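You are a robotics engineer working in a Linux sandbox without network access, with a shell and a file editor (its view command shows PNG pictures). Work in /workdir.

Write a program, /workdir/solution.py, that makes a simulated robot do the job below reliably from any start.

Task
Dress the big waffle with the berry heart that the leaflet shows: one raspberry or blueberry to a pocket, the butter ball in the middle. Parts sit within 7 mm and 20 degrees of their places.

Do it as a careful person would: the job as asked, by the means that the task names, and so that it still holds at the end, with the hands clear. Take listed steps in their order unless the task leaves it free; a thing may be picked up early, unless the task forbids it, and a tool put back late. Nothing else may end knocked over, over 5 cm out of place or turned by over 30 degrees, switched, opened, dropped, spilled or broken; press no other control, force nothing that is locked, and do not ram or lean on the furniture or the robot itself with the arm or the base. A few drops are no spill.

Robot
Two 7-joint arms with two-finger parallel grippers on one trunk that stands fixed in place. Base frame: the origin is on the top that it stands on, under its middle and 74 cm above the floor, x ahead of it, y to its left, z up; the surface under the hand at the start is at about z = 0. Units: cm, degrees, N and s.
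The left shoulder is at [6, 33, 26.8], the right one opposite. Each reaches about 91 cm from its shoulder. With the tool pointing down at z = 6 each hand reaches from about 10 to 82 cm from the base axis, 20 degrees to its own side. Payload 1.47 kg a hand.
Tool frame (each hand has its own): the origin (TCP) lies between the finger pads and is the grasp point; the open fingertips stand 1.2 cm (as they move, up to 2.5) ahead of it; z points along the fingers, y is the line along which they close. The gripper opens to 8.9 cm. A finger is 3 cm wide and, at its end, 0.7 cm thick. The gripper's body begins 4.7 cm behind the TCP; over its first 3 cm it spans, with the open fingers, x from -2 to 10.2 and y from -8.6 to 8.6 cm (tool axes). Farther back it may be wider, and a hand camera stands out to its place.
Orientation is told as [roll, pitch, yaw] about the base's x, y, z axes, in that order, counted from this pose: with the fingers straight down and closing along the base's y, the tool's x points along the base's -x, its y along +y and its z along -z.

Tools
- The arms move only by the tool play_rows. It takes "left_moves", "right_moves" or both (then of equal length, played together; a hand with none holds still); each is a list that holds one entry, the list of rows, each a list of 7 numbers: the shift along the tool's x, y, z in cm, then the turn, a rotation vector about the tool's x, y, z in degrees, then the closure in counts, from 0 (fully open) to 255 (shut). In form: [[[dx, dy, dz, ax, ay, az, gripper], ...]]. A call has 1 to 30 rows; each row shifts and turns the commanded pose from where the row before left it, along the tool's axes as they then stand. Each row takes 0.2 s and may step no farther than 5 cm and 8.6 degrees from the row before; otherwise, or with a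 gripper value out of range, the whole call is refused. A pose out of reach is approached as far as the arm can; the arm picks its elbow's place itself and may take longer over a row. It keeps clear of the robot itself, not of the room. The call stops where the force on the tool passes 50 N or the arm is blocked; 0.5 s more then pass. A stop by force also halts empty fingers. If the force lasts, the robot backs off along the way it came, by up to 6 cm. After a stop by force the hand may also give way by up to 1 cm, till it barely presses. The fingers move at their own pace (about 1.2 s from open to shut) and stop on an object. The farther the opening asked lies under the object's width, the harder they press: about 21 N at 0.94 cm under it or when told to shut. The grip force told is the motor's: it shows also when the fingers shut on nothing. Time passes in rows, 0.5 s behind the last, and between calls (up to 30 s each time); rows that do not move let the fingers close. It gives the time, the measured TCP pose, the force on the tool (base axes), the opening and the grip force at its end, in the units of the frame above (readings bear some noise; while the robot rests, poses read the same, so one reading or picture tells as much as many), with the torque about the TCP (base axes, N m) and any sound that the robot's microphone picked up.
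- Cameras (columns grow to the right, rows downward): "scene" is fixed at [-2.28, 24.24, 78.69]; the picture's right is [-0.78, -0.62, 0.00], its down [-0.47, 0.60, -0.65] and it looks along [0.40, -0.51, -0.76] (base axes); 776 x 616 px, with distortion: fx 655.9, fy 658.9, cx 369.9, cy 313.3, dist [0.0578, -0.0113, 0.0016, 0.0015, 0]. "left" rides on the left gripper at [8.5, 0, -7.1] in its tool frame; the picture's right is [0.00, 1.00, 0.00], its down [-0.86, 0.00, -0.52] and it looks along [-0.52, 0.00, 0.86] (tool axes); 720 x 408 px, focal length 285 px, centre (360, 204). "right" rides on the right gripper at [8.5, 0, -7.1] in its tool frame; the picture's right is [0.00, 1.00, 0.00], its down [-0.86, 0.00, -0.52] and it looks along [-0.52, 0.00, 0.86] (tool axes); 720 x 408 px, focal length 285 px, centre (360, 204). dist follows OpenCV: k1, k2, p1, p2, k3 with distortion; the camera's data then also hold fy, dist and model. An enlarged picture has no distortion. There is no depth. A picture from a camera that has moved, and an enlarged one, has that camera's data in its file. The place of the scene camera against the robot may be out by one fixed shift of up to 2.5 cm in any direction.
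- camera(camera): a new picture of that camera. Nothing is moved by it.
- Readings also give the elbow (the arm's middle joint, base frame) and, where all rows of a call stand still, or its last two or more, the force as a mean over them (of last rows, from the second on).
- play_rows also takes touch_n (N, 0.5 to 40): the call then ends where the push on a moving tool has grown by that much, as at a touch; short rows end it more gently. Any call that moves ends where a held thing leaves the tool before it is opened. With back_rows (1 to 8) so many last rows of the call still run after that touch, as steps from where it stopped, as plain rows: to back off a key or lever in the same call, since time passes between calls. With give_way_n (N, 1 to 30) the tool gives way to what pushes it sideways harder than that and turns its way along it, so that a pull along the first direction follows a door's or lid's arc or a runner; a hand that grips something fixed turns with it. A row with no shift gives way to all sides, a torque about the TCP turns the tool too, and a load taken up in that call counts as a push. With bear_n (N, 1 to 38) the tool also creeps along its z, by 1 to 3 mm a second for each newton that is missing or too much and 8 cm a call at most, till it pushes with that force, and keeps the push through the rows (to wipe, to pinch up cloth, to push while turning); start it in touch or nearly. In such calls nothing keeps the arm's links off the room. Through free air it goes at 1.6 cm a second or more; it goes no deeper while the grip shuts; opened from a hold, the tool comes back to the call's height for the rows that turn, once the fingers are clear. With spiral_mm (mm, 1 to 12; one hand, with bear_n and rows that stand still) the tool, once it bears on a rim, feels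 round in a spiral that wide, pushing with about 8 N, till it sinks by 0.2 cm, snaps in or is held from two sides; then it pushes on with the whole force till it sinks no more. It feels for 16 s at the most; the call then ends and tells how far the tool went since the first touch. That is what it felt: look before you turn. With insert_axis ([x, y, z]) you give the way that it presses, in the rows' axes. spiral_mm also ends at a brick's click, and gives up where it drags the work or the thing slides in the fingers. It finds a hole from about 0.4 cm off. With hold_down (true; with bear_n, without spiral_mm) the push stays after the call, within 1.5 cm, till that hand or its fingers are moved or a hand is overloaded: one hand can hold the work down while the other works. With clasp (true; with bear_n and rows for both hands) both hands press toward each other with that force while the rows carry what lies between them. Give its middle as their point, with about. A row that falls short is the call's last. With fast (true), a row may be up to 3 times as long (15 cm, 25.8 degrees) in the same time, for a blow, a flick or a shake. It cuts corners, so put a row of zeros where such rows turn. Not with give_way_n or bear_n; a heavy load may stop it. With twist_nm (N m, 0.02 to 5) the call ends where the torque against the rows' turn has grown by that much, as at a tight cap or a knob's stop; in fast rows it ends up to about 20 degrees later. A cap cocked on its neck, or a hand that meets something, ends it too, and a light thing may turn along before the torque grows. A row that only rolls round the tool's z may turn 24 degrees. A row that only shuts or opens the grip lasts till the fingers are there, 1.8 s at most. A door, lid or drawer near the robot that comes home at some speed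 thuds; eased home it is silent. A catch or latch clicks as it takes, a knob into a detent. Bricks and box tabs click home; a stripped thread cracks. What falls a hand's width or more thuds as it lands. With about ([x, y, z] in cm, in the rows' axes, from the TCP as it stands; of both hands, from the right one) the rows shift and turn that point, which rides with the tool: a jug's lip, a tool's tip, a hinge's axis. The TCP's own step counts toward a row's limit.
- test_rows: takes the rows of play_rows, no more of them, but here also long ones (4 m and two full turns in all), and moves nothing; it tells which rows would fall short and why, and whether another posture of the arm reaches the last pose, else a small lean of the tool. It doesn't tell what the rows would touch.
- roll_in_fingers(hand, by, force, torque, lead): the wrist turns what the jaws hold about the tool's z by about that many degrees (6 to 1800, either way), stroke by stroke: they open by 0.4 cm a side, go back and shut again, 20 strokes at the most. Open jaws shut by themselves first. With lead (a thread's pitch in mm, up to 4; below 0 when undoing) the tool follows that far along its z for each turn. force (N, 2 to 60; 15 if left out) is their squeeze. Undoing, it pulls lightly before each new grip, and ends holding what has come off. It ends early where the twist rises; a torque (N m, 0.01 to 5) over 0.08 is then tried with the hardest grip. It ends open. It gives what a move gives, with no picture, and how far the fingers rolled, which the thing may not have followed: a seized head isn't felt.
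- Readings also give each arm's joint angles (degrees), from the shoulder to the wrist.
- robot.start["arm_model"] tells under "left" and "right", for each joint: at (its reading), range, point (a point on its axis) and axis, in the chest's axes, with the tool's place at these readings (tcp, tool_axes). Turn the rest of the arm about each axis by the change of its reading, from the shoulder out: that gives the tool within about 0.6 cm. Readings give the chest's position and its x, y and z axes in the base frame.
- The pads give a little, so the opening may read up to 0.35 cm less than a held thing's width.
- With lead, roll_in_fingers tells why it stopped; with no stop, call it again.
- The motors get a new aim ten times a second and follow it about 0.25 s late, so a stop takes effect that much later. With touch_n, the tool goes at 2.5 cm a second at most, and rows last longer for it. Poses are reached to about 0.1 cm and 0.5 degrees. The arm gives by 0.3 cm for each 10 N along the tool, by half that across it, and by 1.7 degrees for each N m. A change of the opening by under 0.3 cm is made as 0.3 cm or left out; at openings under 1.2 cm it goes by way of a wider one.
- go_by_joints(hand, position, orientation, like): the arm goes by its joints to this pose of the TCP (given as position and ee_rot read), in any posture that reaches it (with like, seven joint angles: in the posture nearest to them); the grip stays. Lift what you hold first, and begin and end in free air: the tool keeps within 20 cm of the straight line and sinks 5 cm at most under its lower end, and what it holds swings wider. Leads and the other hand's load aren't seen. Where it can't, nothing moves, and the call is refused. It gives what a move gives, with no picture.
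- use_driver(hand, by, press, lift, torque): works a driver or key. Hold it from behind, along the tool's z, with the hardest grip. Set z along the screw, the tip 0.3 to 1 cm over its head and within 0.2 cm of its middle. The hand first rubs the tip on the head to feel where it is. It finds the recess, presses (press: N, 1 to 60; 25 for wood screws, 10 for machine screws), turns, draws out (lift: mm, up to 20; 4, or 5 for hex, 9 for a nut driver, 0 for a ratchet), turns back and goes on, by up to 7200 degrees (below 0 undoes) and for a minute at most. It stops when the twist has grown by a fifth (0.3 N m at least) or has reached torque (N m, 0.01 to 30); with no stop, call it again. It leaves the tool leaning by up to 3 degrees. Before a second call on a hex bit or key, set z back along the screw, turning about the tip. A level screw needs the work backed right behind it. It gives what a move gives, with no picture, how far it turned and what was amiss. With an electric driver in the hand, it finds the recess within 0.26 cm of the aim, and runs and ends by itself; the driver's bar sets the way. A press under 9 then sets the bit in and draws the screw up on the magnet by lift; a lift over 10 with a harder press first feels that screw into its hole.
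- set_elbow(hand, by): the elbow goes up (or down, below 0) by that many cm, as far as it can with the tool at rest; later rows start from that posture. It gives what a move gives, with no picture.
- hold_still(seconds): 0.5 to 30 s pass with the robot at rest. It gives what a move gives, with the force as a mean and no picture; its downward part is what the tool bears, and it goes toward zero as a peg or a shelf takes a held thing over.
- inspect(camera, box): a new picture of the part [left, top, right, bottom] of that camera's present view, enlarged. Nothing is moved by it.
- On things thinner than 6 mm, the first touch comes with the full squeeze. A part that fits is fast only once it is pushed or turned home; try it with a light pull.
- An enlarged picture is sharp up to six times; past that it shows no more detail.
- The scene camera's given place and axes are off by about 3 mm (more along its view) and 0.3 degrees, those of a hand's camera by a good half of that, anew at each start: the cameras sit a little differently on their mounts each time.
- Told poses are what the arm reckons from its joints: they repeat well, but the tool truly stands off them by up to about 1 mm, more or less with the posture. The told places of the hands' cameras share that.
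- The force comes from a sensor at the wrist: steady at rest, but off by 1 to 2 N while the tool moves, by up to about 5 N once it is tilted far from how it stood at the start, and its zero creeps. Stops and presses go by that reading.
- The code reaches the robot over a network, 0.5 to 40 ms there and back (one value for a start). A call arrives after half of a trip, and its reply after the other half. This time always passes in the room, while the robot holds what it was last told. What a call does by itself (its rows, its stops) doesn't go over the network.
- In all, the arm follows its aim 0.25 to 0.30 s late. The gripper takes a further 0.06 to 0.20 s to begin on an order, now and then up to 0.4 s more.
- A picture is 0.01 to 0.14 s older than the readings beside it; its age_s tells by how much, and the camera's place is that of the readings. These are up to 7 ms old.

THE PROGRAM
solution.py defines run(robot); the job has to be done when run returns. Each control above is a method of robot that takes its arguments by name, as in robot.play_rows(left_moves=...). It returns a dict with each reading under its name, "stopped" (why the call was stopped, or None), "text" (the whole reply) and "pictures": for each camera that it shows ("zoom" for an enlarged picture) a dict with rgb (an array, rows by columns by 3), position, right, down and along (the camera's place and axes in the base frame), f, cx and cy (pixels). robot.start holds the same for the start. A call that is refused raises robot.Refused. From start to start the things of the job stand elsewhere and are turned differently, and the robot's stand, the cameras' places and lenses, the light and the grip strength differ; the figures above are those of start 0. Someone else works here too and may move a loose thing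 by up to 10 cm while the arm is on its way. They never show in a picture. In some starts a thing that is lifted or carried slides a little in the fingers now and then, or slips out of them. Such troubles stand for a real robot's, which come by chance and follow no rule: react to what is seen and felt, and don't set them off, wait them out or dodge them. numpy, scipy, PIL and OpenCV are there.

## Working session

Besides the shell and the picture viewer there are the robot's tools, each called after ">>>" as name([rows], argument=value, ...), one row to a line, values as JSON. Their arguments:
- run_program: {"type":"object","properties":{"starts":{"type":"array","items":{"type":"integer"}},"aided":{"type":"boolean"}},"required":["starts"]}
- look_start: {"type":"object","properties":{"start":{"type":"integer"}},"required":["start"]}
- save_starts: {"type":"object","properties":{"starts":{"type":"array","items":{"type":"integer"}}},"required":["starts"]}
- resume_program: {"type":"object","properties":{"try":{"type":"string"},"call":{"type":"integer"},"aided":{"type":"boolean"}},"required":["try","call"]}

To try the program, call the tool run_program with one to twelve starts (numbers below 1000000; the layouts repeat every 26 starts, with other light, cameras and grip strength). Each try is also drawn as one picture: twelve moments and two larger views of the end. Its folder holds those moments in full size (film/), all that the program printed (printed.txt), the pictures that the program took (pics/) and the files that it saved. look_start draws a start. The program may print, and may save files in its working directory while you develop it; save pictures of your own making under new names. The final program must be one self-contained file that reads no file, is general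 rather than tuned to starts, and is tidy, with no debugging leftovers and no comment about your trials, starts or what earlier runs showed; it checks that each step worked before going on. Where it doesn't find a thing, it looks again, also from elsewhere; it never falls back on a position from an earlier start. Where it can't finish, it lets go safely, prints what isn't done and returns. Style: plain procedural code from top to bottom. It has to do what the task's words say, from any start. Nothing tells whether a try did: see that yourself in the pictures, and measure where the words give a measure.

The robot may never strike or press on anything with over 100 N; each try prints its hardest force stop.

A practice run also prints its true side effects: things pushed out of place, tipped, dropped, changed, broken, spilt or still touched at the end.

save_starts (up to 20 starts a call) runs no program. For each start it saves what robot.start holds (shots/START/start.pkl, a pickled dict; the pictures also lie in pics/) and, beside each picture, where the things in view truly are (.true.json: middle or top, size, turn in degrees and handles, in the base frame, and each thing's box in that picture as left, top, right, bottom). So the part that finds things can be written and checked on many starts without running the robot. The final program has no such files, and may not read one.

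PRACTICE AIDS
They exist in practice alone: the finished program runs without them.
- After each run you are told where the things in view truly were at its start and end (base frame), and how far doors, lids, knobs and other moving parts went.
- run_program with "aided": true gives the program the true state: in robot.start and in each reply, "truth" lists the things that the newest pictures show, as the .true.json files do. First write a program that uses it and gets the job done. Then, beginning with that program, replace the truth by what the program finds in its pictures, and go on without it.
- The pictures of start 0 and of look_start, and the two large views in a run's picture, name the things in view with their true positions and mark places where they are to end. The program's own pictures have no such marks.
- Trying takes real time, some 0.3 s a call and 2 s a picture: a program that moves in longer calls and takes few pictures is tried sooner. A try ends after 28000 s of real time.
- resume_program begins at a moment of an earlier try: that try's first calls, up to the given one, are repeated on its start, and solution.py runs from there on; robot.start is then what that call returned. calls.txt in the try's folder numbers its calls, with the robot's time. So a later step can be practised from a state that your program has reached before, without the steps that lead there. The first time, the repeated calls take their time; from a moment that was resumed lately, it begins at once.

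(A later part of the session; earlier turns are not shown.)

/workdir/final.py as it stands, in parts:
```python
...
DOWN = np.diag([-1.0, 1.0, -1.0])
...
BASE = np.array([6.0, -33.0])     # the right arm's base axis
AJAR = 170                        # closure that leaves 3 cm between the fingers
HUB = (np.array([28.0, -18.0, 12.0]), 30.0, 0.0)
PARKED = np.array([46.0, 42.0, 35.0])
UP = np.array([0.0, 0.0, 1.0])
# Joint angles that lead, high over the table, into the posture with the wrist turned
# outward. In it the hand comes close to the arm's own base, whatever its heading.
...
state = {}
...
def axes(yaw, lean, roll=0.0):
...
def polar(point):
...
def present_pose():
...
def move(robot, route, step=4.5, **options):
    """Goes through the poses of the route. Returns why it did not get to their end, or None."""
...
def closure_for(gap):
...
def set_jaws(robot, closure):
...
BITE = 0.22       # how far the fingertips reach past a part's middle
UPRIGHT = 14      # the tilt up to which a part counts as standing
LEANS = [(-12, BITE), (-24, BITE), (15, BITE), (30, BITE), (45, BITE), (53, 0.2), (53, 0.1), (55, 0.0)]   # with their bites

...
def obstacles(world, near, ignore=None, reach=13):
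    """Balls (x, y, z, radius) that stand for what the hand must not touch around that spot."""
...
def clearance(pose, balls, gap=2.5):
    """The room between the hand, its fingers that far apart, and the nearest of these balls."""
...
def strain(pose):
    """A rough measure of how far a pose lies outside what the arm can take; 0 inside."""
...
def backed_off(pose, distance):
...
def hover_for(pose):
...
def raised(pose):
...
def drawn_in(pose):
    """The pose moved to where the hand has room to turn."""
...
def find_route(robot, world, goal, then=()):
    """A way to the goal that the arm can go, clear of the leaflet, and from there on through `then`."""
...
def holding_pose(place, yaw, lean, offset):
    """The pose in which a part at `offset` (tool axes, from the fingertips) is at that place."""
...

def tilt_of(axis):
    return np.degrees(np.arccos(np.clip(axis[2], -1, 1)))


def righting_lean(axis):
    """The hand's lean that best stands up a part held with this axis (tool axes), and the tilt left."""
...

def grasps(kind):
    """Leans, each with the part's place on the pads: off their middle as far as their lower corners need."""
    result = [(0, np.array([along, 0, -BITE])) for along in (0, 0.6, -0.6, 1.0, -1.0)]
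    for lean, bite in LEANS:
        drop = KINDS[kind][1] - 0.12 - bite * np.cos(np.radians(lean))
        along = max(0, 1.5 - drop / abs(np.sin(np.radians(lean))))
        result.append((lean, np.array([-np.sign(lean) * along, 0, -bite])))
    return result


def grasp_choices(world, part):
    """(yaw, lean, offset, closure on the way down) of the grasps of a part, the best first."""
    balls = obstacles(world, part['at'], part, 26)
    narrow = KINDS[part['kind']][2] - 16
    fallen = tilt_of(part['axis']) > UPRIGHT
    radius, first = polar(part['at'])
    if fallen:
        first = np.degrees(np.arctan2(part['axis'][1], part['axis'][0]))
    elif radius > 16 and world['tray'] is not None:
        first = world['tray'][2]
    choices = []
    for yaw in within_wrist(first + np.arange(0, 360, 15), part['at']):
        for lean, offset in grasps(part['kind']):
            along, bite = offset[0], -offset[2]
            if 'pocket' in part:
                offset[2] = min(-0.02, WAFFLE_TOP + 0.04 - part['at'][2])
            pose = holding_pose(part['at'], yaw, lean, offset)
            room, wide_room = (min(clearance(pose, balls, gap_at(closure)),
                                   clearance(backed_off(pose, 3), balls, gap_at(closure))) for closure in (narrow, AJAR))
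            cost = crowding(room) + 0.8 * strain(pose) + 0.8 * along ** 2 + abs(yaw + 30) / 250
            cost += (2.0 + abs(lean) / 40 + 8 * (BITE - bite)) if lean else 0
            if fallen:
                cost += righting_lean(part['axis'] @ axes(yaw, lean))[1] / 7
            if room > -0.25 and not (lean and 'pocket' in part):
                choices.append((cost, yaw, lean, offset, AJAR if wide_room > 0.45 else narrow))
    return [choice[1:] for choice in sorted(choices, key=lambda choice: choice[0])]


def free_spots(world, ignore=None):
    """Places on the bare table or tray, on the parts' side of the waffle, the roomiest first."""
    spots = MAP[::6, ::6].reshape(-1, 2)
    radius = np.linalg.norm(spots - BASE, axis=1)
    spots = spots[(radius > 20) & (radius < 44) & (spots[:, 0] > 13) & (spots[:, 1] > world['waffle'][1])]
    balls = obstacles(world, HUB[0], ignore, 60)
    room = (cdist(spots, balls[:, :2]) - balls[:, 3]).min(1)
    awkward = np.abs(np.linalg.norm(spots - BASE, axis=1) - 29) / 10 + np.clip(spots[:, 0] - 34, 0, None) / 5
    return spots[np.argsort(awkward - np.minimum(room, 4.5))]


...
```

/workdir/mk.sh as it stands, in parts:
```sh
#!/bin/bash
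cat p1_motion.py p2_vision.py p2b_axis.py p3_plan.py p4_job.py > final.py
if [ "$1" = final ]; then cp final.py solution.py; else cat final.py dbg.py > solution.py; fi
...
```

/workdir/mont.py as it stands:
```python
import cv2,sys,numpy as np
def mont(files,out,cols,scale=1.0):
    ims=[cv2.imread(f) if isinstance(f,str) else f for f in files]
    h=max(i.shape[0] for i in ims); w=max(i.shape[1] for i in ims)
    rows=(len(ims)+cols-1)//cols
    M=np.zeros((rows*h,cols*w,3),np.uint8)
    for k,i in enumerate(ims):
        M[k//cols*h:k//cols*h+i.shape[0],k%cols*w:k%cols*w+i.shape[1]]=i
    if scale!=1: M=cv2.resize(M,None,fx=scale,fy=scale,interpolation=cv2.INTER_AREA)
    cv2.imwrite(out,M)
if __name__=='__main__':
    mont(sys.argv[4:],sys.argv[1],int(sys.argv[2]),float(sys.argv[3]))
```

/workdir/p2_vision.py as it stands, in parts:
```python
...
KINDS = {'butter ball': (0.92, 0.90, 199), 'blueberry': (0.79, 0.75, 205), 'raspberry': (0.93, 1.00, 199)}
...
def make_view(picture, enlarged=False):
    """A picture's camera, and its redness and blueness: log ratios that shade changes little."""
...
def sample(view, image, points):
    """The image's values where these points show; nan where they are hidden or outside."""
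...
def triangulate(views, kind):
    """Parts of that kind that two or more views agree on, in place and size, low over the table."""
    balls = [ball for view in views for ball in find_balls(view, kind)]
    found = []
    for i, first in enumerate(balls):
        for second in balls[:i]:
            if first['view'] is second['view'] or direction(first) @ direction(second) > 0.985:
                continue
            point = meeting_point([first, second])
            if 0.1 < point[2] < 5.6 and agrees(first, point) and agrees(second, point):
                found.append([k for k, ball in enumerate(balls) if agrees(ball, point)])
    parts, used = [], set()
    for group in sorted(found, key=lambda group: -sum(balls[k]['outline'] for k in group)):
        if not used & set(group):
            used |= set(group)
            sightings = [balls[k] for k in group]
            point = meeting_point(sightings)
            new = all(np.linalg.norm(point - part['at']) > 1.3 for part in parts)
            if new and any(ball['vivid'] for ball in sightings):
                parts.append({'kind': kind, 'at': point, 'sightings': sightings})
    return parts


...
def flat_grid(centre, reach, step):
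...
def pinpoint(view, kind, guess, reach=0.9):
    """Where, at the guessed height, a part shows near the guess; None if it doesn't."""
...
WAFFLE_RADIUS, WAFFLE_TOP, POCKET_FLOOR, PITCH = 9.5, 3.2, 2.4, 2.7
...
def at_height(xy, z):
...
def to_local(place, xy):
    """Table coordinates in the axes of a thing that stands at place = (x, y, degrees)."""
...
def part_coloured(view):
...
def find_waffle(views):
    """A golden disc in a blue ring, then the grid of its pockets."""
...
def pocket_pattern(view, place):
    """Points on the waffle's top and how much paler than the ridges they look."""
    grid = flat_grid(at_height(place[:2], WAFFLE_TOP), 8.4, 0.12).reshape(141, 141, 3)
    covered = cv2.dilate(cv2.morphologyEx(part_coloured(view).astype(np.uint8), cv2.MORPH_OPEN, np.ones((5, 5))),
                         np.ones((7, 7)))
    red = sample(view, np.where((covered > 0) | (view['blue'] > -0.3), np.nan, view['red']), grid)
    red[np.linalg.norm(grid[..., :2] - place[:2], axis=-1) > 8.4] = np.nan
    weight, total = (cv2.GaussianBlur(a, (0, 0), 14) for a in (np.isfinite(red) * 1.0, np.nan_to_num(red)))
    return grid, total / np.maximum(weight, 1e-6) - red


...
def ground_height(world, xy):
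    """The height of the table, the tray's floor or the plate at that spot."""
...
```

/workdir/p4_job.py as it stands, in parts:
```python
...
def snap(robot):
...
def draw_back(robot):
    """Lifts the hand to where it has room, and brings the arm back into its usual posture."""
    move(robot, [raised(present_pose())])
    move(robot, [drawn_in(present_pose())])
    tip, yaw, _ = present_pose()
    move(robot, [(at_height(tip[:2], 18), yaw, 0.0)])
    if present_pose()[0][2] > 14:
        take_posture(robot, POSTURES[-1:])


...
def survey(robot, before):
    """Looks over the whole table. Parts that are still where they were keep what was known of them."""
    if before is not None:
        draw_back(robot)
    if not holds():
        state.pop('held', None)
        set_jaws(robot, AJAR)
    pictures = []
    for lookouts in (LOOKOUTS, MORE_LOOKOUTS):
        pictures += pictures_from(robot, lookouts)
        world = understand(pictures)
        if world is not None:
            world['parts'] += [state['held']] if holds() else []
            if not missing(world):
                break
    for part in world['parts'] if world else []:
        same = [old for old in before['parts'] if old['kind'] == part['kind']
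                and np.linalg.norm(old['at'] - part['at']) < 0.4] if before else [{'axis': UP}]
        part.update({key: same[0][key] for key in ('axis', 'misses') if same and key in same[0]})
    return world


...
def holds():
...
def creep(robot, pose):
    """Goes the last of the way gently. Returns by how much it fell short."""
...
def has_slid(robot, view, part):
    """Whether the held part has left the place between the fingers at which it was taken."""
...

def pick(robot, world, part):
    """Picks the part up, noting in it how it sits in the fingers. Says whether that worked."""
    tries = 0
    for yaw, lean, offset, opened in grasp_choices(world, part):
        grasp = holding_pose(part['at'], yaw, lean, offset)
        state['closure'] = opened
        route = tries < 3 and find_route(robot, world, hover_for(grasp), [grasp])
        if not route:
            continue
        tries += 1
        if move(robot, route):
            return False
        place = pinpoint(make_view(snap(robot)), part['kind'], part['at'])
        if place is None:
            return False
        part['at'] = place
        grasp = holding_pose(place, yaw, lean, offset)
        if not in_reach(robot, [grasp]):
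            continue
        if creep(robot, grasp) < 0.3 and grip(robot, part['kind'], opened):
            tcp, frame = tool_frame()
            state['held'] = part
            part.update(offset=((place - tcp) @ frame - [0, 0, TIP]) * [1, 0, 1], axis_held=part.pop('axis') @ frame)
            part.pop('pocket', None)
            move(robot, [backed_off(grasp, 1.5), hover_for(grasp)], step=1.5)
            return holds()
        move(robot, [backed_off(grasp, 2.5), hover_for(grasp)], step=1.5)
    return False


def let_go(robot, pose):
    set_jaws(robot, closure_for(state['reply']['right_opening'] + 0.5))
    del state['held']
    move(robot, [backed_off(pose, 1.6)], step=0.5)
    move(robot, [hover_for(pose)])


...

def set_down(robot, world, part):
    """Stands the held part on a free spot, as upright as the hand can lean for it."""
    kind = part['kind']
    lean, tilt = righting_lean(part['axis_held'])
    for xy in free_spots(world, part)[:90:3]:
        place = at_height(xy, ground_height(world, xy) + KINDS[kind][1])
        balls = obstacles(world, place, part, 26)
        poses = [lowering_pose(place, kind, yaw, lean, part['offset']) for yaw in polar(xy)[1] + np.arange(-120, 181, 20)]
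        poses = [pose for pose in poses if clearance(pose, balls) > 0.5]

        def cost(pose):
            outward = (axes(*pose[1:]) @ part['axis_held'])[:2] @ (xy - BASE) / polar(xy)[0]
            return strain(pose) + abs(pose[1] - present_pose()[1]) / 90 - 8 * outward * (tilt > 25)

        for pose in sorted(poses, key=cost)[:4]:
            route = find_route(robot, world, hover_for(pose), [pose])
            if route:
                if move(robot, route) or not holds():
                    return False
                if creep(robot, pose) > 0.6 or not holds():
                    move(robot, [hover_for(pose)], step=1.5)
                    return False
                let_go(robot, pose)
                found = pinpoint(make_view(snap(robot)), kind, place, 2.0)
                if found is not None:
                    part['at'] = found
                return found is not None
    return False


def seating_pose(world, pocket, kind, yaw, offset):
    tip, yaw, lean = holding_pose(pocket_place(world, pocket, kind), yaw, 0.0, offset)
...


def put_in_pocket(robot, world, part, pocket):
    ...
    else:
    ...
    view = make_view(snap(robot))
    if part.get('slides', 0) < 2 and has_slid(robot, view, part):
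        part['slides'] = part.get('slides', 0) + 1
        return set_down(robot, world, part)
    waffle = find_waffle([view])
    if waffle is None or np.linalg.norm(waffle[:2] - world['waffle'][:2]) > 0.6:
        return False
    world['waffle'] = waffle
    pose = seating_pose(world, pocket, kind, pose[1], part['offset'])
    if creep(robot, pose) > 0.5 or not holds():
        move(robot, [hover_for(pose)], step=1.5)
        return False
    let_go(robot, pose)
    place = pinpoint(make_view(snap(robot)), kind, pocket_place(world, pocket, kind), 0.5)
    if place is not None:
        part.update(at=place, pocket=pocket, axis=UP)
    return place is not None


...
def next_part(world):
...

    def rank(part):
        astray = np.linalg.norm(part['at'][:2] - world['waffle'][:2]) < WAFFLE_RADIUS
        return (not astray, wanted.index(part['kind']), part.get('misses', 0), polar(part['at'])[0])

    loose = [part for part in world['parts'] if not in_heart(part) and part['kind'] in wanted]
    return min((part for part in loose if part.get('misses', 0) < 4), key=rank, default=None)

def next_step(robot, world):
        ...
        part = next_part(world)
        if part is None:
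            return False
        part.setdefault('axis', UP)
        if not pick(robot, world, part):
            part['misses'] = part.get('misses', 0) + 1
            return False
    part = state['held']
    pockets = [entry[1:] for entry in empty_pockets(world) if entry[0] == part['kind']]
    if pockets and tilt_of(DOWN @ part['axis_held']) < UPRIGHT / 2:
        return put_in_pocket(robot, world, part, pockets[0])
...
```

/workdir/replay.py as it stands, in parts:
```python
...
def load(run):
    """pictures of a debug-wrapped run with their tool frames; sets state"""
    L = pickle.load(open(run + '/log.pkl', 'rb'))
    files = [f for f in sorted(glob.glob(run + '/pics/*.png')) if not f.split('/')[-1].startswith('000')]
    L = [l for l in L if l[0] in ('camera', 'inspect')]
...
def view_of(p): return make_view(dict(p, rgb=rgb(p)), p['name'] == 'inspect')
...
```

```bash
cd /workdir && grep "WORLD\|PUT" runs/050_start225/log.txt | cut -c1-120; grep -A2 "held" runs/050_start225/log.txt | grep creep | cut -c1-120; grep -c . runs/050_start222/calls.txt; grep -n "test_rows" runs/050_start222/calls.txt | sed -n '14,16p' | cut -c1-400
```

```text
t=40 WORLD 9 pics 16 parts 0 seated; waffle [ 35.82 -21.03   0.15] tray [37.8   8.   -0.25] leaflet [55. -8.  0.] mount 
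t=40 WORLD 9 pics 16 parts 0 seated; waffle [ 35.82 -21.03   0.15] tray [37.8   8.   -0.25] leaflet [55. -8.  0.] mount 
t=71 PUT butter ball (0, 0) True waffle [ 35.87 -20.97   0.28]
t=96 PUT blueberry (0, 1) True waffle [ 35.86 -20.96   0.35]
t=121 PUT blueberry (0, -1) True waffle [ 35.83 -20.96   0.37]
t=143 PUT blueberry (1, 1) False waffle [ 35.83 -20.96   0.37]
t=171 WORLD 9 pics 15 parts 3 seated; waffle [ 35.84 -21.    -0.01] tray [37.8  8.   0.5] leaflet [55.2 -8.   0. ] mount
t=183 PUT blueberry (1, 1) True waffle [ 35.96 -21.03  -1.07]
t=218 PUT blueberry (1, -1) True waffle [ 35.77 -21.    -0.03]
t=270 PUT blueberry (-1, 0) True waffle [ 35.86 -20.96   0.36]
t=295 PUT raspberry (1, 0) True waffle [ 35.85 -21.01   0.34]
t=316 PUT raspberry (2, 1) False waffle [ 35.85 -21.01   0.34]
t=345 WORLD 9 pics 15 parts 7 seated; waffle [ 35.85 -20.97   0.02] tray [37.8  8.   0.5] leaflet [55. -8.  0.] mount [-
t=358 PUT raspberry (2, 1) True waffle [ 35.69 -21.02   0.32]
t=392 PUT raspberry (2, -1) True waffle [ 35.53 -20.97  -1.91]
t=421 PUT raspberry (1, 2) True waffle [ 35.69 -20.92  -0.02]
t=448 PUT raspberry (1, -2) True waffle [ 35.67 -20.98  -0.31]
t=474 PUT raspberry (0, 2) True waffle [ 35.75 -21.01  -0.34]
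t=500 PUT raspberry (0, -2) True waffle [ 35.64 -20.94  -0.27]
t=555 PUT raspberry (-1, 1) True waffle [ 35.72 -20.92  -0.5 ]
t=606 PUT raspberry (-1, -1) True waffle [ 35.7  -20.93  -0.26]
t=666 PUT raspberry (-2, 0) True waffle [ 35.65 -20.95  -0.15]
t=695 WORLD 9 pics 16 parts 16 seated; waffle [ 35.75 -21.01  -0.14] tray [37.8   8.    0.25] leaflet [55. -8.  0.] moun
   creep 0.03  [ 35.79 -20.97   3.38] yaw 0 lean 0 err [ 0.01 -0.    0.03] F [-0.1, 0.0, -0.2]
   creep 0.11  [ 35.85 -18.2    3.38] yaw -90 lean 0 err [ 0.1  -0.03  0.03] F [0.2, -0.3, -0.1]
   creep 0.07  [ 35.85 -23.67   3.38] yaw -90 lean 0 err [ 0.05 -0.01  0.05] F [0.2, -0.1, -0.1]
   creep 0.03  [ 38.73 -18.38   3.38] yaw 180 lean 0 err [-0.01 -0.02  0.02] F [0.1, -0.1, 0.1]
   creep 0.05  [ 38.54 -23.71   3.38] yaw 179 lean 0 err [-0.01 -0.02 -0.04] F [-0.1, 0.0, -0.1]
   creep 0.12  [ 33.15 -20.98   3.38] yaw -0 lean 0 err [-0.01 -0.11  0.04] F [0.0, -0.1, -0.1]
   creep 0.06  [ 38.55 -20.96   3.38] yaw -90 lean 0 err [0.02 0.04 0.05] F [-0.4, -0.2, 0.0]
   creep 0.03  [ 41.13 -18.29   3.38] yaw 180 lean 0 err [-0.03  0.01  0.01] F [0.4, -0.2, -0.1]
   creep 0.09  [ 40.9  -23.85   3.38] yaw 180 lean 0 err [-0.07  0.02  0.06] F [0.5, 0.0, 0.4]
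   creep 0.09  [ 38.41 -14.92   3.38] yaw 88 lean 0 err [ 0.06  0.05 -0.05] F [0.6, -0.3, 0.0]
   creep 0.05  [ 38.34 -26.43   3.38] yaw -90 lean 0 err [ 0.04  0.01 -0.03] F [0.5, -0.3, -0.1]
   creep 0.08  [ 35.85 -15.61   3.38] yaw -0 lean 0 err [0.03 0.05 0.06] F [0.3, -0.2, -0.2]
   creep 0.04  [ 35.56 -26.34   3.38] yaw 180 lean 0 err [ 0.02 -0.02 -0.03] F [0.3, 0.0, 0.2]
   creep 0.11  [ 33.04 -18.21   3.38] yaw -90 lean 0 err [-0.06 -0.1  -0.01] F [0.3, -0.3, 0.1]
   creep 0.06  [ 32.99 -23.64   3.38] yaw -91 lean 0 err [ 0.01 -0.   -0.06] F [0.3, -0.3, 0.0]
   creep 0.05  [ 30.21 -20.93   3.38] yaw 180 lean 0 err [ 0.03 -0.03 -0.03] F [0.2, -0.3, 0.0]
10901
107:107 150.6 s test_rows
108:108 150.6 s test_rows
109:109 150.6 s test_rows
```

```bash
cd /workdir && cat > t26.py <<'E'
from replay import *
import sys
from mont import mont
def hovers(run):
    P, log = load(run)
    for a, b in zip(P, P[1:]):
        if b['name'] == 'inspect': yield a
if __name__ == '__main__':
    ims=[]
    for p in hovers(sys.argv[1]):
        v = view_of(p); w = find_waffle([v]); print(p['file'][-13:], 'yaw %.0f' % Rotation.from_matrix(p['tool'][1] @ DOWN).as_euler('xyz', degrees=True)[2], w)
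        if w is None or abs(w[2]) > 0.9: ims.append(p['file'])
    mont(ims[:4], 'v/m.png', 2, 0.8)
E
python3 t26.py runs/050_start225
```

```text
052_right.png yaw 0 [ 35.88 -20.97   0.28]
076_right.png yaw -90 [ 35.86 -20.97   0.36]
100_right.png yaw -90 [ 35.83 -20.96   0.38]
125_right.png yaw -180 None
156_right.png yaw 180 [ 35.95 -21.03  -1.07]
181_right.png yaw 179 [ 35.77 -21.    -0.04]
223_right.png yaw -0 [ 35.87 -20.96   0.37]
245_right.png yaw -90 [ 35.85 -21.01   0.34]
267_right.png yaw -180 None
297_right.png yaw 180 [ 35.69 -21.02   0.33]
321_right.png yaw -180 [ 35.52 -20.96  -1.9 ]
342_right.png yaw 88 [ 35.69 -20.92  -0.01]
363_right.png yaw -90 [ 35.67 -20.98  -0.31]
384_right.png yaw -1 [ 35.75 -21.01  -0.32]
405_right.png yaw 180 [ 35.63 -20.94  -0.27]
446_right.png yaw -91 [ 35.72 -20.93  -0.5 ]
486_right.png yaw -91 [ 35.7  -20.94  -0.25]
527_right.png yaw 180 [ 35.64 -20.94  -0.16]
```

View /workdir/v/m.png

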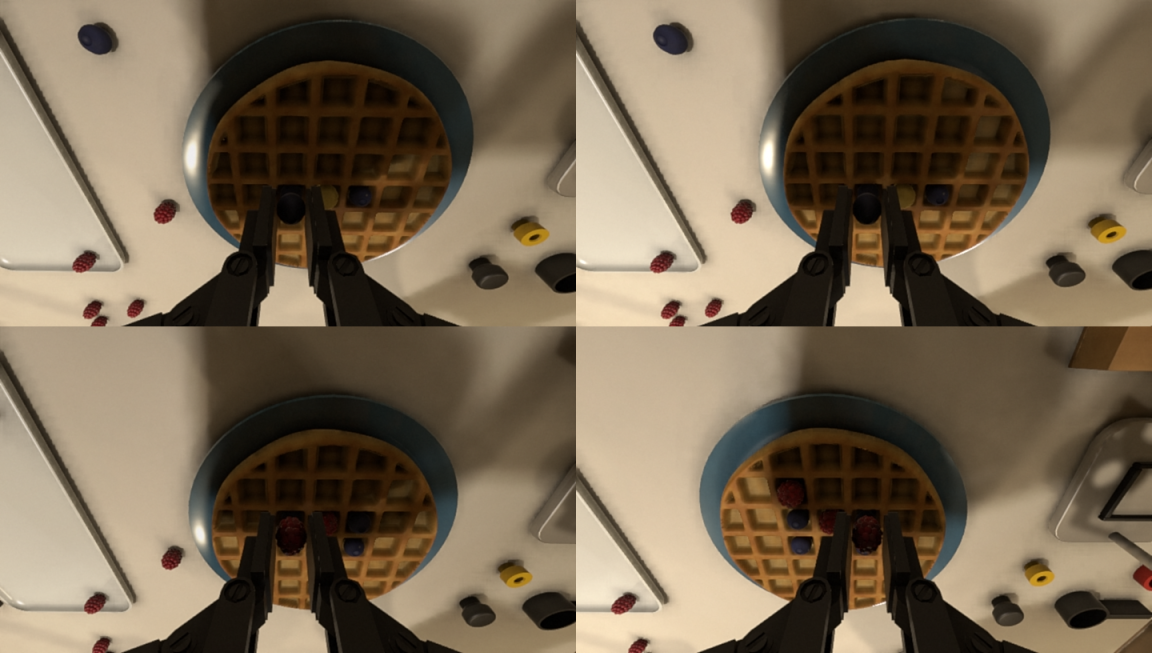

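```bash
cd /workdir && nproc && cat > t27.py <<'E'
from replay import *
from t26 import hovers
from multiprocessing import Pool
def one(run):
    out=[]
    log=open(run+'/log.txt').read()
    w=np.array(re.search(r'waffle \[(.*?)\]', log).group(1).split(), float)
    true=np.array([round((w[0]-0.85)/5)*5+0.85, round((w[1]+1)/5)*5-1, 0])
    for p in hovers(run):
        v = view_of(p)
        out.append(dict(file=p['file'], p=p, state={k:state[k] for k in ('white','camera','mount')}, true=true, survey=w, est=find_waffle([v]), yaw=Rotation.from_matrix(p['tool'][1] @ DOWN).as_euler('xyz', degrees=True)[2]))
    return out
if __name__=='__main__':
    runs=sorted(glob.glob('runs/0[45][890]_*')); runs=[r for r in runs if r[5:8] in ('048','049','050')]
    with Pool(4) as P: R=P.map(one,runs)
    pickle.dump(R,open('hov.pkl','wb'))
    for run,r in zip(runs,R):
        E=np.array([x['est']-x['true'] for x in r if x['est'] is not None])
        print(run[-3:],len(r),len(E),'survey',r[0]['survey']-r[0]['true'],'mean',E.mean(0),'sd',E.std(0),'max',np.abs(E).max(0))
E
time python3 t27.py
```

```text
2
194 17 17 survey [ 0.    0.05 -0.03] mean [0.05 0.04 0.34] sd [0.03 0.03 0.17] max [0.1  0.1  0.59]
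209 17 17 survey [0.03 0.13 0.32] mean [0.03 0.12 0.41] sd [0.05 0.03 0.14] max [0.14 0.2  0.72]
216 16 16 survey [0.02 0.   0.18] mean [0.03 0.03 0.26] sd [0.04 0.02 0.12] max [0.09 0.07 0.55]
222 16 2 survey [-0.05 -0.06 -0.11] mean [-0.02  0.02  0.45] sd [0.02 0.03 0.14] max [0.04 0.06 0.59]
224 16 16 survey [-0.04  0.    0.18] mean [-0.04  0.01  0.11] sd [0.08 0.04 0.43] max [0.29 0.11 1.45]
225 18 16 survey [-0.03 -0.03  0.15] mean [-0.1   0.03 -0.17] sd [0.11 0.03 0.59] max [0.33 0.08 1.9 ]
226 16 16 survey [-0.01 -0.01  0.15] mean [-0.01  0.02  0.03] sd [0.03 0.02 0.15] max [0.07 0.06 0.37]
227 16 16 survey [-0.07 -0.02 -0.16] mean [-0.03  0.02  0.17] sd [0.03 0.04 0.13] max [0.1  0.08 0.43]
228 16 16 survey [-0.1  -0.18 -0.28] mean [-0.07 -0.08  0.12] sd [0.05 0.04 0.14] max [0.18 0.13 0.51]
229 16 16 survey [-0.07  0.   -0.06] mean [-0.07  0.07  0.35] sd [0.05 0.02 0.14] max [0.13 0.1  0.61]
230 16 16 survey [-0.02 -0.04 -0.15] mean [ 0.02 -0.02  0.16] sd [0.05 0.05 0.14] max [0.09 0.16 0.45]
231 16 16 survey [ 0.02 -0.24 -0.36] mean [-0.04 -0.15  0.1 ] sd [0.06 0.03 0.15] max [0.15 0.19 0.31]
232 16 16 survey [-0.06 -0.1  -0.32] mean [ 0.03 -0.04  0.11] sd [0.03 0.02 0.11] max [0.07 0.07 0.41]
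233 16 16 survey [-0.02 -0.04 -0.2 ] mean [-0.   -0.01  0.09] sd [0.06 0.03 0.2 ] max [0.14 0.05 0.42]
real	0m42.810s
user	1m22.247s
sys	0m1.769s
```

```bash
cd /workdir && sed -i "s|sorted(glob.glob(run + '/pics/\*.png')) if|sorted(glob.glob(run + '/pics/*.png'), key=lambda f: int(f.split('/')[-1].split('_')[0])) if|" replay.py && python3 t27.py | grep 222 && cat > t28.py <<'E'
from replay import *
from mont import mont
R=[x for r in pickle.load(open('hov.pkl','rb')) for x in r]
def err(x): return 9 if x['est'] is None else abs(x['est'][2]-0.2)
R.sort(key=err,reverse=True)
ims=[]
for x in R[:5]+R[100:101]:
    state.update(x['state']); v=view_of(x['p']); print(x['file'],x['est'],x['state']['white'])
    grid,pale=pocket_pattern(v,x['true'])
    def show(a,s): return cv2.resize(np.repeat(np.clip(128+np.nan_to_num(a)*s,0,255).astype(np.uint8)[...,None],3,2),None,fx=1.4,fy=1.4)
    def hp(a):
        a=np.where(np.isfinite(pale),a,np.nan); w,t=(cv2.GaussianBlur(b,(0,0),14) for b in (np.isfinite(a)*1.0,np.nan_to_num(a))); return a-t/np.maximum(w,1e-6)
    ims.append(np.vstack([show(pale,800),show(hp(sample(v,v['blue'],grid)),600),show(hp(sample(v,np.log(v['light']),grid)),250)]))
mont(ims,'v/m.png',6)
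E
python3 t28.py
```

```text
222 16 16 survey [-0.05 -0.06 -0.11] mean [-0.04  0.01  0.3 ] sd [0.04 0.03 0.15] max [0.09 0.06 0.66]
runs/050_start225/pics/125_right.png None [192.42 174.   147.1 ]
runs/050_start225/pics/267_right.png None [192.42 174.   147.1 ]
runs/050_start225/pics/321_right.png [ 35.52 -20.96  -1.9 ] [192.42 174.   147.1 ]
runs/050_start224/pics/294_right.png [ 35.56 -20.98  -1.45] [169.21 156.   128.59]
runs/050_start225/pics/156_right.png [ 35.95 -21.03  -1.07] [192.42 174.   147.1 ]
runs/048_start194/pics/172_right.png [ 35.91 -40.96   0.34] [212.8  197.   163.56]
```

View /workdir/v/m.png

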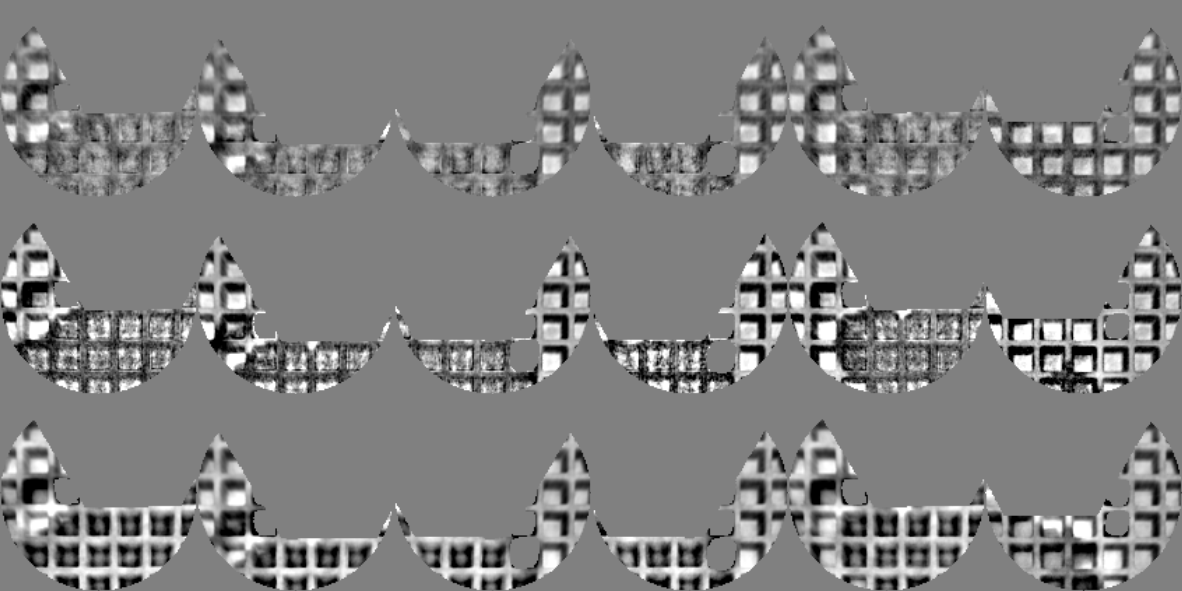

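```bash
cd /workdir && cat > t29.py <<'E'
from replay import *
from multiprocessing import Pool
R=pickle.load(open('hov.pkl','rb'))
def pattern(view, place, k):
    grid = flat_grid(at_height(place[:2], WAFFLE_TOP), 8.4, 0.12).reshape(141, 141, 3)
    covered = cv2.dilate(cv2.morphologyEx(part_coloured(view).astype(np.uint8), cv2.MORPH_OPEN, np.ones((5, 5))), np.ones((7, 7)))
    red = sample(view, np.where((covered > 0) | (view['blue'] > -0.3), np.nan, view['red'] + k*np.log(view['light'])), grid)
    red[np.linalg.norm(grid[..., :2] - place[:2], axis=-1) > 8.4] = np.nan
    weight, total = (cv2.GaussianBlur(a, (0, 0), 14) for a in (np.isfinite(red) * 1.0, np.nan_to_num(red)))
    return grid, total / np.maximum(weight, 1e-6) - red
def fit(view, guess, k, fl):
    grid, pale = pattern(view, guess, k)
    top, pale = grid[np.isfinite(pale)], pale[np.isfinite(pale)]
    floor = top + (top - view['eye']) * (WAFFLE_TOP - POCKET_FLOOR) / (view['eye'][2] - WAFFLE_TOP)
    def misfit(place):
        pocket = np.rint(to_local(place, top) / PITCH) * PITCH
        inside = np.minimum(1.06 - np.abs(to_local(place, top) - pocket), fl - np.abs(to_local(place, floor) - pocket))
        return -np.corrcoef(np.tanh(inside.min(1) / 0.12), pale)[0, 1]
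    start=guess
    r = minimize(misfit, start, method='Nelder-Mead', options={'initial_simplex': start + np.vstack([np.zeros(3), np.diag([0.15, 0.15, 1.0])]), 'xatol': 0.01, 'fatol': 1e-3})
    return [*r.x, -r.fun]
V=[(0,0.88),(0.08,0.88),(0.15,0.88),(0.15,3),(0.25,3),(0.4,3)]
def one(r):
    out=[]
    for x in r:
        state.update(x['state']); v=view_of(x['p'])
        out.append([np.array(fit(v,x['survey'],*a))-[*x['true'],0] for a in V])
    return np.array(out)
if __name__=='__main__':
    with Pool(2) as P: E=P.map(one,R)
    for i,a in enumerate(V):
        A=np.vstack([e[:,i] for e in E]); Z=np.vstack([e[:,i]-np.median(e[:,i],0) for e in E])
        print(a,'mean',A.mean(0),'sd',A.std(0)[:3],'max',np.abs(A).max(0)[:3],'| within sd',Z.std(0)[:3],'max',np.abs(Z).max(0)[:3],'corr low',np.sort(A[:,3])[[0,1,2,10]])
E
time python3 t29.py
```

```text
(0, 0.88) mean [-0.02  0.    0.18  0.8 ] sd [0.07 0.07 0.28] max [0.31 0.2  1.84] | within sd [0.05 0.03 0.25] max [0.24 0.14 1.9 ] corr low [0.45 0.46 0.52 0.6 ]
(0.08, 0.88) mean [-0.04 -0.01  0.1   0.85] sd [0.08 0.08 0.2 ] max [0.3  0.23 1.02] | within sd [0.06 0.04 0.17] max [0.26 0.14 1.07] corr low [0.68 0.68 0.69 0.75]
(0.15, 0.88) mean [-0.06 -0.02  0.01  0.81] sd [0.09 0.09 0.17] max [0.32 0.28 0.54] | within sd [0.08 0.06 0.14] max [0.28 0.21 0.65] corr low [0.7  0.71 0.72 0.75]
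(0.15, 3) mean [-0.09  0.    0.04  0.8 ] sd [0.11 0.09 0.17] max [0.32 0.3  0.62] | within sd [0.1  0.07 0.14] max [0.26 0.22 0.5 ] corr low [0.71 0.72 0.72 0.76]
(0.25, 3) mean [-0.1  -0.01 -0.06  0.8 ] sd [0.09 0.08 0.16] max [0.29 0.22 0.61] | within sd [0.08 0.04 0.13] max [0.2  0.14 0.49] corr low [0.72 0.72 0.72 0.74]
(0.4, 3) mean [-0.11 -0.01 -0.13  0.69] sd [0.08 0.07 0.17] max [0.27 0.24 0.75] | within sd [0.06 0.03 0.15] max [0.17 0.09 0.48] corr low [0.54 0.54 0.57 0.61]
real	0m45.714s
user	1m19.143s
sys	0m0.844s
```

```bash
cd /workdir && mkdir -p bak2 && cp p*.py dbg.py bak2/ && python3 - <<'E'
def sub(f, a, b=''):
    s = open(f).read(); assert s.count(a) == 1, (f, a, s.count(a)); open(f, 'w').write(s.replace(a, b))
# --- pockets in shade
sub('p2_vision.py', '''    """Points on the waffle's top and how much paler than the ridges they look."""''',
    '''    """Points on the waffle's top and how like a pocket they look: paler than the ridges, or darker in shade."""''')
sub('p2_vision.py', """    red = sample(view, np.where((covered > 0) | (view['blue'] > -0.3), np.nan, view['red']), grid)
    red[np.linalg.norm(grid[..., :2] - place[:2], axis=-1) > 8.4] = np.nan
    weight, total = (cv2.GaussianBlur(a, (0, 0), 14) for a in (np.isfinite(red) * 1.0, np.nan_to_num(red)))
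    return grid, total / np.maximum(weight, 1e-6) - red
""", """    ridge = view['red'] + 0.07 * np.log(view['light'])
    ridge = sample(view, np.where((covered > 0) | (view['blue'] > -0.3), np.nan, ridge), grid)
    ridge[np.linalg.norm(grid[..., :2] - place[:2], axis=-1) > 8.4] = np.nan
    weight, total = (cv2.GaussianBlur(a, (0, 0), 14) for a in (np.isfinite(ridge) * 1.0, np.nan_to_num(ridge)))
    return grid, total / np.maximum(weight, 1e-6) - ridge
""")
sub('p4_job.py', "    world['waffle'] = waffle\n", "    world['waffle'] = (world['waffle'] + waffle) / 2\n")
# --- no axis bookkeeping
sub('p1_motion.py', "UP = np.array([0.0, 0.0, 1.0])\n")
sub('p3_plan.py', "UPRIGHT = 14      # the tilt up to which a part counts as standing\n")
s = open('p3_plan.py').read()
sub('p3_plan.py', s[s.index('def tilt_of'):s.index('def grasps')])
sub('p3_plan.py', """    fallen = tilt_of(part['axis']) > UPRIGHT
    radius, first = polar(part['at'])
    if fallen:
        first = np.degrees(np.arctan2(part['axis'][1], part['axis'][0]))
    elif radius > 16 and world['tray'] is not None:
""", """    radius, first = polar(part['at'])
    if radius > 16 and world['tray'] is not None:
""")
sub('p3_plan.py', """            if fallen:
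                cost += righting_lean(part['axis'] @ axes(yaw, lean))[1] / 7
""")
sub('p3_plan.py', "def free_spots(world, ignore=None):", "def free_spots(world):")
sub('p3_plan.py', "obstacles(world, HUB[0], ignore, 60)", "obstacles(world, BASE, reach=60)")
sub('p1_motion.py', "HUB = (np.array([28.0, -18.0, 12.0]), 30.0, 0.0)\n")
sub('p4_job.py', """    move(robot, [raised(present_pose())])
    move(robot, [drawn_in(present_pose())])
    tip, yaw, _ = present_pose()
""", """    for share in (0, 0.3, 1):
        (tip, yaw, lean), goal = present_pose(), drawn_in(present_pose())[0]
        move(robot, [(at_height(tip[:2] + share * (goal - tip)[:2], goal[2]), yaw, lean)])
    tip, yaw, _ = present_pose()
""")
sub('p4_job.py', '''    """Looks over the whole table. Parts that are still where they were keep what was known of them."""''',
 '''    """Looks over the whole table. Parts that are still where they were keep their count of missed picks."""''')
sub('p4_job.py', """    for part in world['parts'] if world else []:
        same = [old for old in before['parts'] if old['kind'] == part['kind']
                and np.linalg.norm(old['at'] - part['at']) < 0.4] if before else [{'axis': UP}]
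        part.update({key: same[0][key] for key in ('axis', 'misses') if same and key in same[0]})
""", """    for part in world['parts'] if world and before else []:
        part['misses'] = sum(old['misses'] for old in before['parts'] if np.linalg.norm(old['at'] - part['at']) < 0.4)
""")
sub('p2_vision.py', "parts.append({'kind': kind, 'at': point, 'sightings': sightings})", "parts.append({'kind': kind, 'at': point, 'sightings': sightings, 'misses': 0, 'moves': 0})")
sub('p4_job.py', """def pick(robot, world, part):
    \"\"\"Picks the part up, noting in it how it sits in the fingers. Says whether that worked.\"\"\"
    tries = 0
    for yaw, lean, offset, opened in grasp_choices(world, part):
        grasp = holding_pose(part['at'], yaw, lean, offset)
        state['closure'] = opened
        route = tries < 3 and find_route(robot, world, hover_for(grasp), [grasp])
        if not route:
""", """def route_to_grasp(robot, world, part, choice):
    yaw, lean, offset, state['closure'] = choice
    grasp = holding_pose(part['at'], yaw, lean, offset)
    return find_route(robot, world, hover_for(grasp), [grasp])


def pick(robot, world, part):
    \"\"\"Picks the part up, noting in it how it sits in the fingers. Says whether that worked.\"\"\"
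    choices = grasp_choices(world, part)
    if not any(route_to_grasp(robot, world, part, choice) for choice in choices[:5]):
        draw_back(robot)
    tries = 0
    for choice in choices:
        yaw, lean, offset, opened = choice
        route = tries < 3 and route_to_grasp(robot, world, part, choice)
        if not route:
""")
sub('p4_job.py', """, axis_held=part.pop('axis') @ frame)
            part.pop('pocket', None)
            move(robot, [backed_off(grasp, 1.5), hover_for(grasp)], step=1.5)
""", """, lean=lean)
            part.pop('pocket', None)
            if move(robot, [backed_off(grasp, 1.5), hover_for(grasp)], step=1.5):
                draw_back(robot)
""")
s = open('p4_job.py').read()
sub('p4_job.py', s[s.index('def set_down'):s.index('def seating_pose')], '''def way_to_free_spot(robot, world, part):
    """A free place for the held part, the pose that stands it there, and the route; None if there is none."""
    for xy in free_spots(world)[:90:3]:
        place = at_height(xy, ground_height(world, xy) + KINDS[part['kind']][1])
        balls = obstacles(world, place, part, 26)
        poses = [lowering_pose(place, part, yaw) for yaw in polar(xy)[1] + np.arange(-120, 181, 20)]
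        poses = [pose for pose in poses if clearance(pose, balls) > 0.5]
        for pose in sorted(poses, key=lambda pose: strain(pose) + abs(pose[1] - present_pose()[1]) / 90)[:4]:
            route = find_route(robot, world, hover_for(pose), [pose])
            if route:
                return place, pose, route
    return None


def set_down(robot, world, part):
    """Stands the held part on a free spot, from where it can be taken anew. Says whether that worked."""
    way = way_to_free_spot(robot, world, part)
    if way is None:
        return False
    place, pose, route = way
    if move(robot, route) or not holds() or not lower_and_let_go(robot, pose):
        return False
    found = pinpoint(make_view(snap(robot)), part['kind'], place, 2.0)
    if found is not None:
        part.update(at=found, moves=part['moves'] + 1)
    return found is not None


''')
s = open('p4_job.py').read()
sub('p4_job.py', s[s.index('def let_go'):s.index('def way_to_free_spot')], '''def lower_and_let_go(robot, pose):
    """Lets go only if the hand has got down to the pose with its part. Says whether it did."""
    if creep(robot, pose) > 0.5 or not holds():
        move(robot, [hover_for(pose)], step=1.5)
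        return False
    set_jaws(robot, closure_for(state['reply']['right_opening'] + 0.5))
    del state['held']
    move(robot, [backed_off(pose, 1.6)], step=0.5)
    move(robot, [hover_for(pose)])
    return True


def lowering_pose(place, part, yaw):
    """The pose that has the held part upright just over that place, and the fingers' corners off the ground."""
    tip, yaw, lean = holding_pose(place + [0, 0, 0.1], yaw, part['lean'], part['offset'])
    lowest = place[2] - KINDS[part['kind']][1] + 0.12 + 1.5 * abs(np.sin(np.radians(lean)))
    return at_height(tip[:2], max(tip[2], lowest)), yaw, lean


''')
sub('p4_job.py', """    if part.get('slides', 0) < 2 and has_slid(robot, view, part):
        part['slides'] = part.get('slides', 0) + 1
        return set_down(robot, world, part)
""", """    if part['moves'] < 2 and has_slid(robot, view, part):
        return set_down(robot, world, part)
""")
sub('p4_job.py', """    pose = seating_pose(world, pocket, kind, pose[1], part['offset'])
    if creep(robot, pose) > 0.5 or not holds():
        move(robot, [hover_for(pose)], step=1.5)
        return False
    let_go(robot, pose)
""", """    if not lower_and_let_go(robot, seating_pose(world, pocket, kind, pose[1], part['offset'])):
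        return False
""")
sub('p4_job.py', "part.update(at=place, pocket=pocket, axis=UP)", "part.update(at=place, pocket=pocket)")
sub('p4_job.py', "part.get('misses', 0), polar", "part['misses'], polar")
sub('p4_job.py', "if part.get('misses', 0) < 4)", "if part['misses'] < 4)")
sub('p4_job.py', """        if part is None:
            return False
        part.setdefault('axis', UP)
        if not pick(robot, world, part):
            part['misses'] = part.get('misses', 0) + 1
""", """        if part is None or part['moves'] > 2:
            return False
        if not pick(robot, world, part):
            part['misses'] += 1
""")
sub('p4_job.py', "    if pockets and tilt_of(DOWN @ part['axis_held']) < UPRIGHT / 2:", "    if pockets and not part['lean']:")
E
./mk.sh; grep -n "HUB\|axis'\|UP\b" final.py; python3 -m pyflakes final.py 2>&1 | head; awk 'length>120' final.py; sed -n '/^def pick/,$p' p4_job.py
```

```text
1110 solution.py
139:        turn = Rotation.from_rotvec(np.array(model['axis'][i]) * (joints[i] - model['at'][i]), degrees=True)
python3.13: No module named pyflakes
        inside = np.minimum(1.06 - np.abs(to_local(place, top) - pocket), 0.88 - np.abs(to_local(place, floor) - pocket))
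LEANS = [(-12, BITE), (-24, BITE), (15, BITE), (30, BITE), (45, BITE), (53, 0.2), (53, 0.1), (55, 0.0)]   # with their bites
                                   clearance(backed_off(pose, 3), balls, gap_at(closure))) for closure in (narrow, AJAR))
def pick(robot, world, part):
    """Picks the part up, noting in it how it sits in the fingers. Says whether that worked."""
    choices = grasp_choices(world, part)
    if not any(route_to_grasp(robot, world, part, choice) for choice in choices[:5]):
        draw_back(robot)
    tries = 0
    for choice in choices:
        yaw, lean, offset, opened = choice
        route = tries < 3 and route_to_grasp(robot, world, part, choice)
        if not route:
            continue
        tries += 1
        if move(robot, route):
            return False
        place = pinpoint(make_view(snap(robot)), part['kind'], part['at'])
        if place is None:
            return False
        part['at'] = place
        grasp = holding_pose(place, yaw, lean, offset)
        if not in_reach(robot, [grasp]):
            continue
        if creep(robot, grasp) < 0.3 and grip(robot, part['kind'], opened):
            tcp, frame = tool_frame()
            state['held'] = part
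            part.update(offset=((place - tcp) @ frame - [0, 0, TIP]) * [1, 0, 1], lean=lean)
            part.pop('pocket', None)
            if move(robot, [backed_off(grasp, 1.5), hover_for(grasp)], step=1.5):
                draw_back(robot)
            return holds()
        move(robot, [backed_off(grasp, 2.5), hover_for(grasp)], step=1.5)
    return False


def lower_and_let_go(robot, pose):
    """Lets go only if the hand has got down to the pose with its part. Says whether it did."""
    if creep(robot, pose) > 0.5 or not holds():
        move(robot, [hover_for(pose)], step=1.5)
        return False
    set_jaws(robot, closure_for(state['reply']['right_opening'] + 0.5))
    del state['held']
    move(robot, [backed_off(pose, 1.6)], step=0.5)
    move(robot, [hover_for(pose)])
    return True


def lowering_pose(place, part, yaw):
    """The pose that has the held part upright just over that place, and the fingers' corners off the ground."""
    tip, yaw, lean = holding_pose(place + [0, 0, 0.1], yaw, part['lean'], part['offset'])
    lowest = place[2] - KINDS[part['kind']][1] + 0.12 + 1.5 * abs(np.sin(np.radians(lean)))
    return at_height(tip[:2], max(tip[2], lowest)), yaw, lean


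def way_to_free_spot(robot, world, part):
    """A free place for the held part, the pose that stands it there, and the route; None if there is none."""
    for xy in free_spots(world)[:90:3]:
        place = at_height(xy, ground_height(world, xy) + KINDS[part['kind']][1])
        balls = obstacles(world, place, part, 26)
        poses = [lowering_pose(place, part, yaw) for yaw in polar(xy)[1] + np.arange(-120, 181, 20)]
        poses = [pose for pose in poses if clearance(pose, balls) > 0.5]
        for pose in sorted(poses, key=lambda pose: strain(pose) + abs(pose[1] - present_pose()[1]) / 90)[:4]:
            route = find_route(robot, world, hover_for(pose), [pose])
            if route:
                return place, pose, route
    return None


def set_down(robot, world, part):
    """Stands the held part on a free spot, from where it can be taken anew. Says whether that worked."""
    way = way_to_free_spot(robot, world, part)
    if way is None:
        return False
    place, pose, route = way
    if move(robot, route) or not holds() or not lower_and_let_go(robot, pose):
        return False
    found = pinpoint(make_view(snap(robot)), part['kind'], place, 2.0)
    if found is not None:
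        part.update(at=found, moves=part['moves'] + 1)
    return found is not None


def seating_pose(world, pocket, kind, yaw, offset):
    tip, yaw, lean = holding_pose(pocket_place(world, pocket, kind), yaw, 0.0, offset)
    return np.array([*tip[:2], max(tip[2] + 0.1, WAFFLE_TOP + 0.18)]), yaw, lean


def put_in_pocket(robot, world, part, pocket):
    kind = part['kind']
    balls = obstacles(world, pocket_place(world, pocket, kind), part)
    balls = balls[balls[:, 2] > WAFFLE_TOP - 0.3]
    poses = [seating_pose(world, pocket, kind, world['waffle'][2] + turn, part['offset']) for turn in (0, -90, 90, 180)]
    held_yaw = present_pose()[1]
    for pose in sorted(poses, key=lambda pose: crowding(clearance(pose, balls, 2.3)) + abs(pose[1] - held_yaw) / 2000):
        route = find_route(robot, world, hover_for(pose), [pose])
        if route:
            break
    else:
        return set_down(robot, world, part)
    if move(robot, route) or not holds():
        return False
    view = make_view(snap(robot))
    if part['moves'] < 2 and has_slid(robot, view, part):
        return set_down(robot, world, part)
    waffle = find_waffle([view])
    if waffle is None or np.linalg.norm(waffle[:2] - world['waffle'][:2]) > 0.6:
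        return False
    world['waffle'] = (world['waffle'] + waffle) / 2
    if not lower_and_let_go(robot, seating_pose(world, pocket, kind, pose[1], part['offset'])):
        return False
    place = pinpoint(make_view(snap(robot)), kind, pocket_place(world, pocket, kind), 0.5)
    if place is not None:
        part.update(at=place, pocket=pocket)
    return place is not None


def in_heart(part):
    return (part['kind'], *part.get('pocket', ())) in HEART


def empty_pockets(world):
    filled = [part['pocket'] for part in world['parts'] if in_heart(part)]
    return [entry for entry in HEART if entry[1:] not in filled]


def next_part(world):
    """The part to take next: what lies astray on the waffle, then the kinds in the leaflet's order."""
    wanted = [entry[0] for entry in empty_pockets(world)]

    def rank(part):
        astray = np.linalg.norm(part['at'][:2] - world['waffle'][:2]) < WAFFLE_RADIUS
        return (not astray, wanted.index(part['kind']), part['misses'], polar(part['at'])[0])

    loose = [part for part in world['parts'] if not in_heart(part) and part['kind'] in wanted]
    return min((part for part in loose if part['misses'] < 4), key=rank, default=None)


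def next_step(robot, world):
    """Brings one part nearer to its place. Says whether all went as planned."""
    if not holds():
        part = next_part(world)
        if part is None or part['moves'] > 2:
            return False
        if not pick(robot, world, part):
            part['misses'] += 1
            return False
    part = state['held']
    pockets = [entry[1:] for entry in empty_pockets(world) if entry[0] == part['kind']]
    if pockets and not part['lean']:
        return put_in_pocket(robot, world, part, pockets[0])
    return set_down(robot, world, part)


def work(robot, world):
    """Takes step after step for as long as they go as planned."""
    try:
        for _ in range(3 * len(HEART)):
            if not empty_pockets(world) or not next_step(robot, world):
                return
    except robot.Refused as refusal:
        print('A move was refused:', refusal)


def run(robot):
    state.clear()
    state.update(reply=robot.start, closure=AJAR, mount=np.zeros(6))
    park_left_arm(robot)
    take_posture(robot, POSTURES)
    world = survey(robot, None) or survey(robot, None)
    if world is None:
        print('Not done: the waffle was not found, and nothing was moved.')
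        return
    fewest, idle = len(HEART), 0
    while empty_pockets(world) and idle < 10:
        work(robot, world)
        world = survey(robot, world) or world
        idle = 0 if len(empty_pockets(world)) < fewest else idle + 1
        fewest = min(fewest, len(empty_pockets(world)))
    if holds():
        set_down(robot, world, state['held'])
        draw_back(robot)
    for kind, away, left in empty_pockets(world):
        print(f'Not done: no {kind} sits in the pocket {away} ahead and {left} left of the middle.')
```

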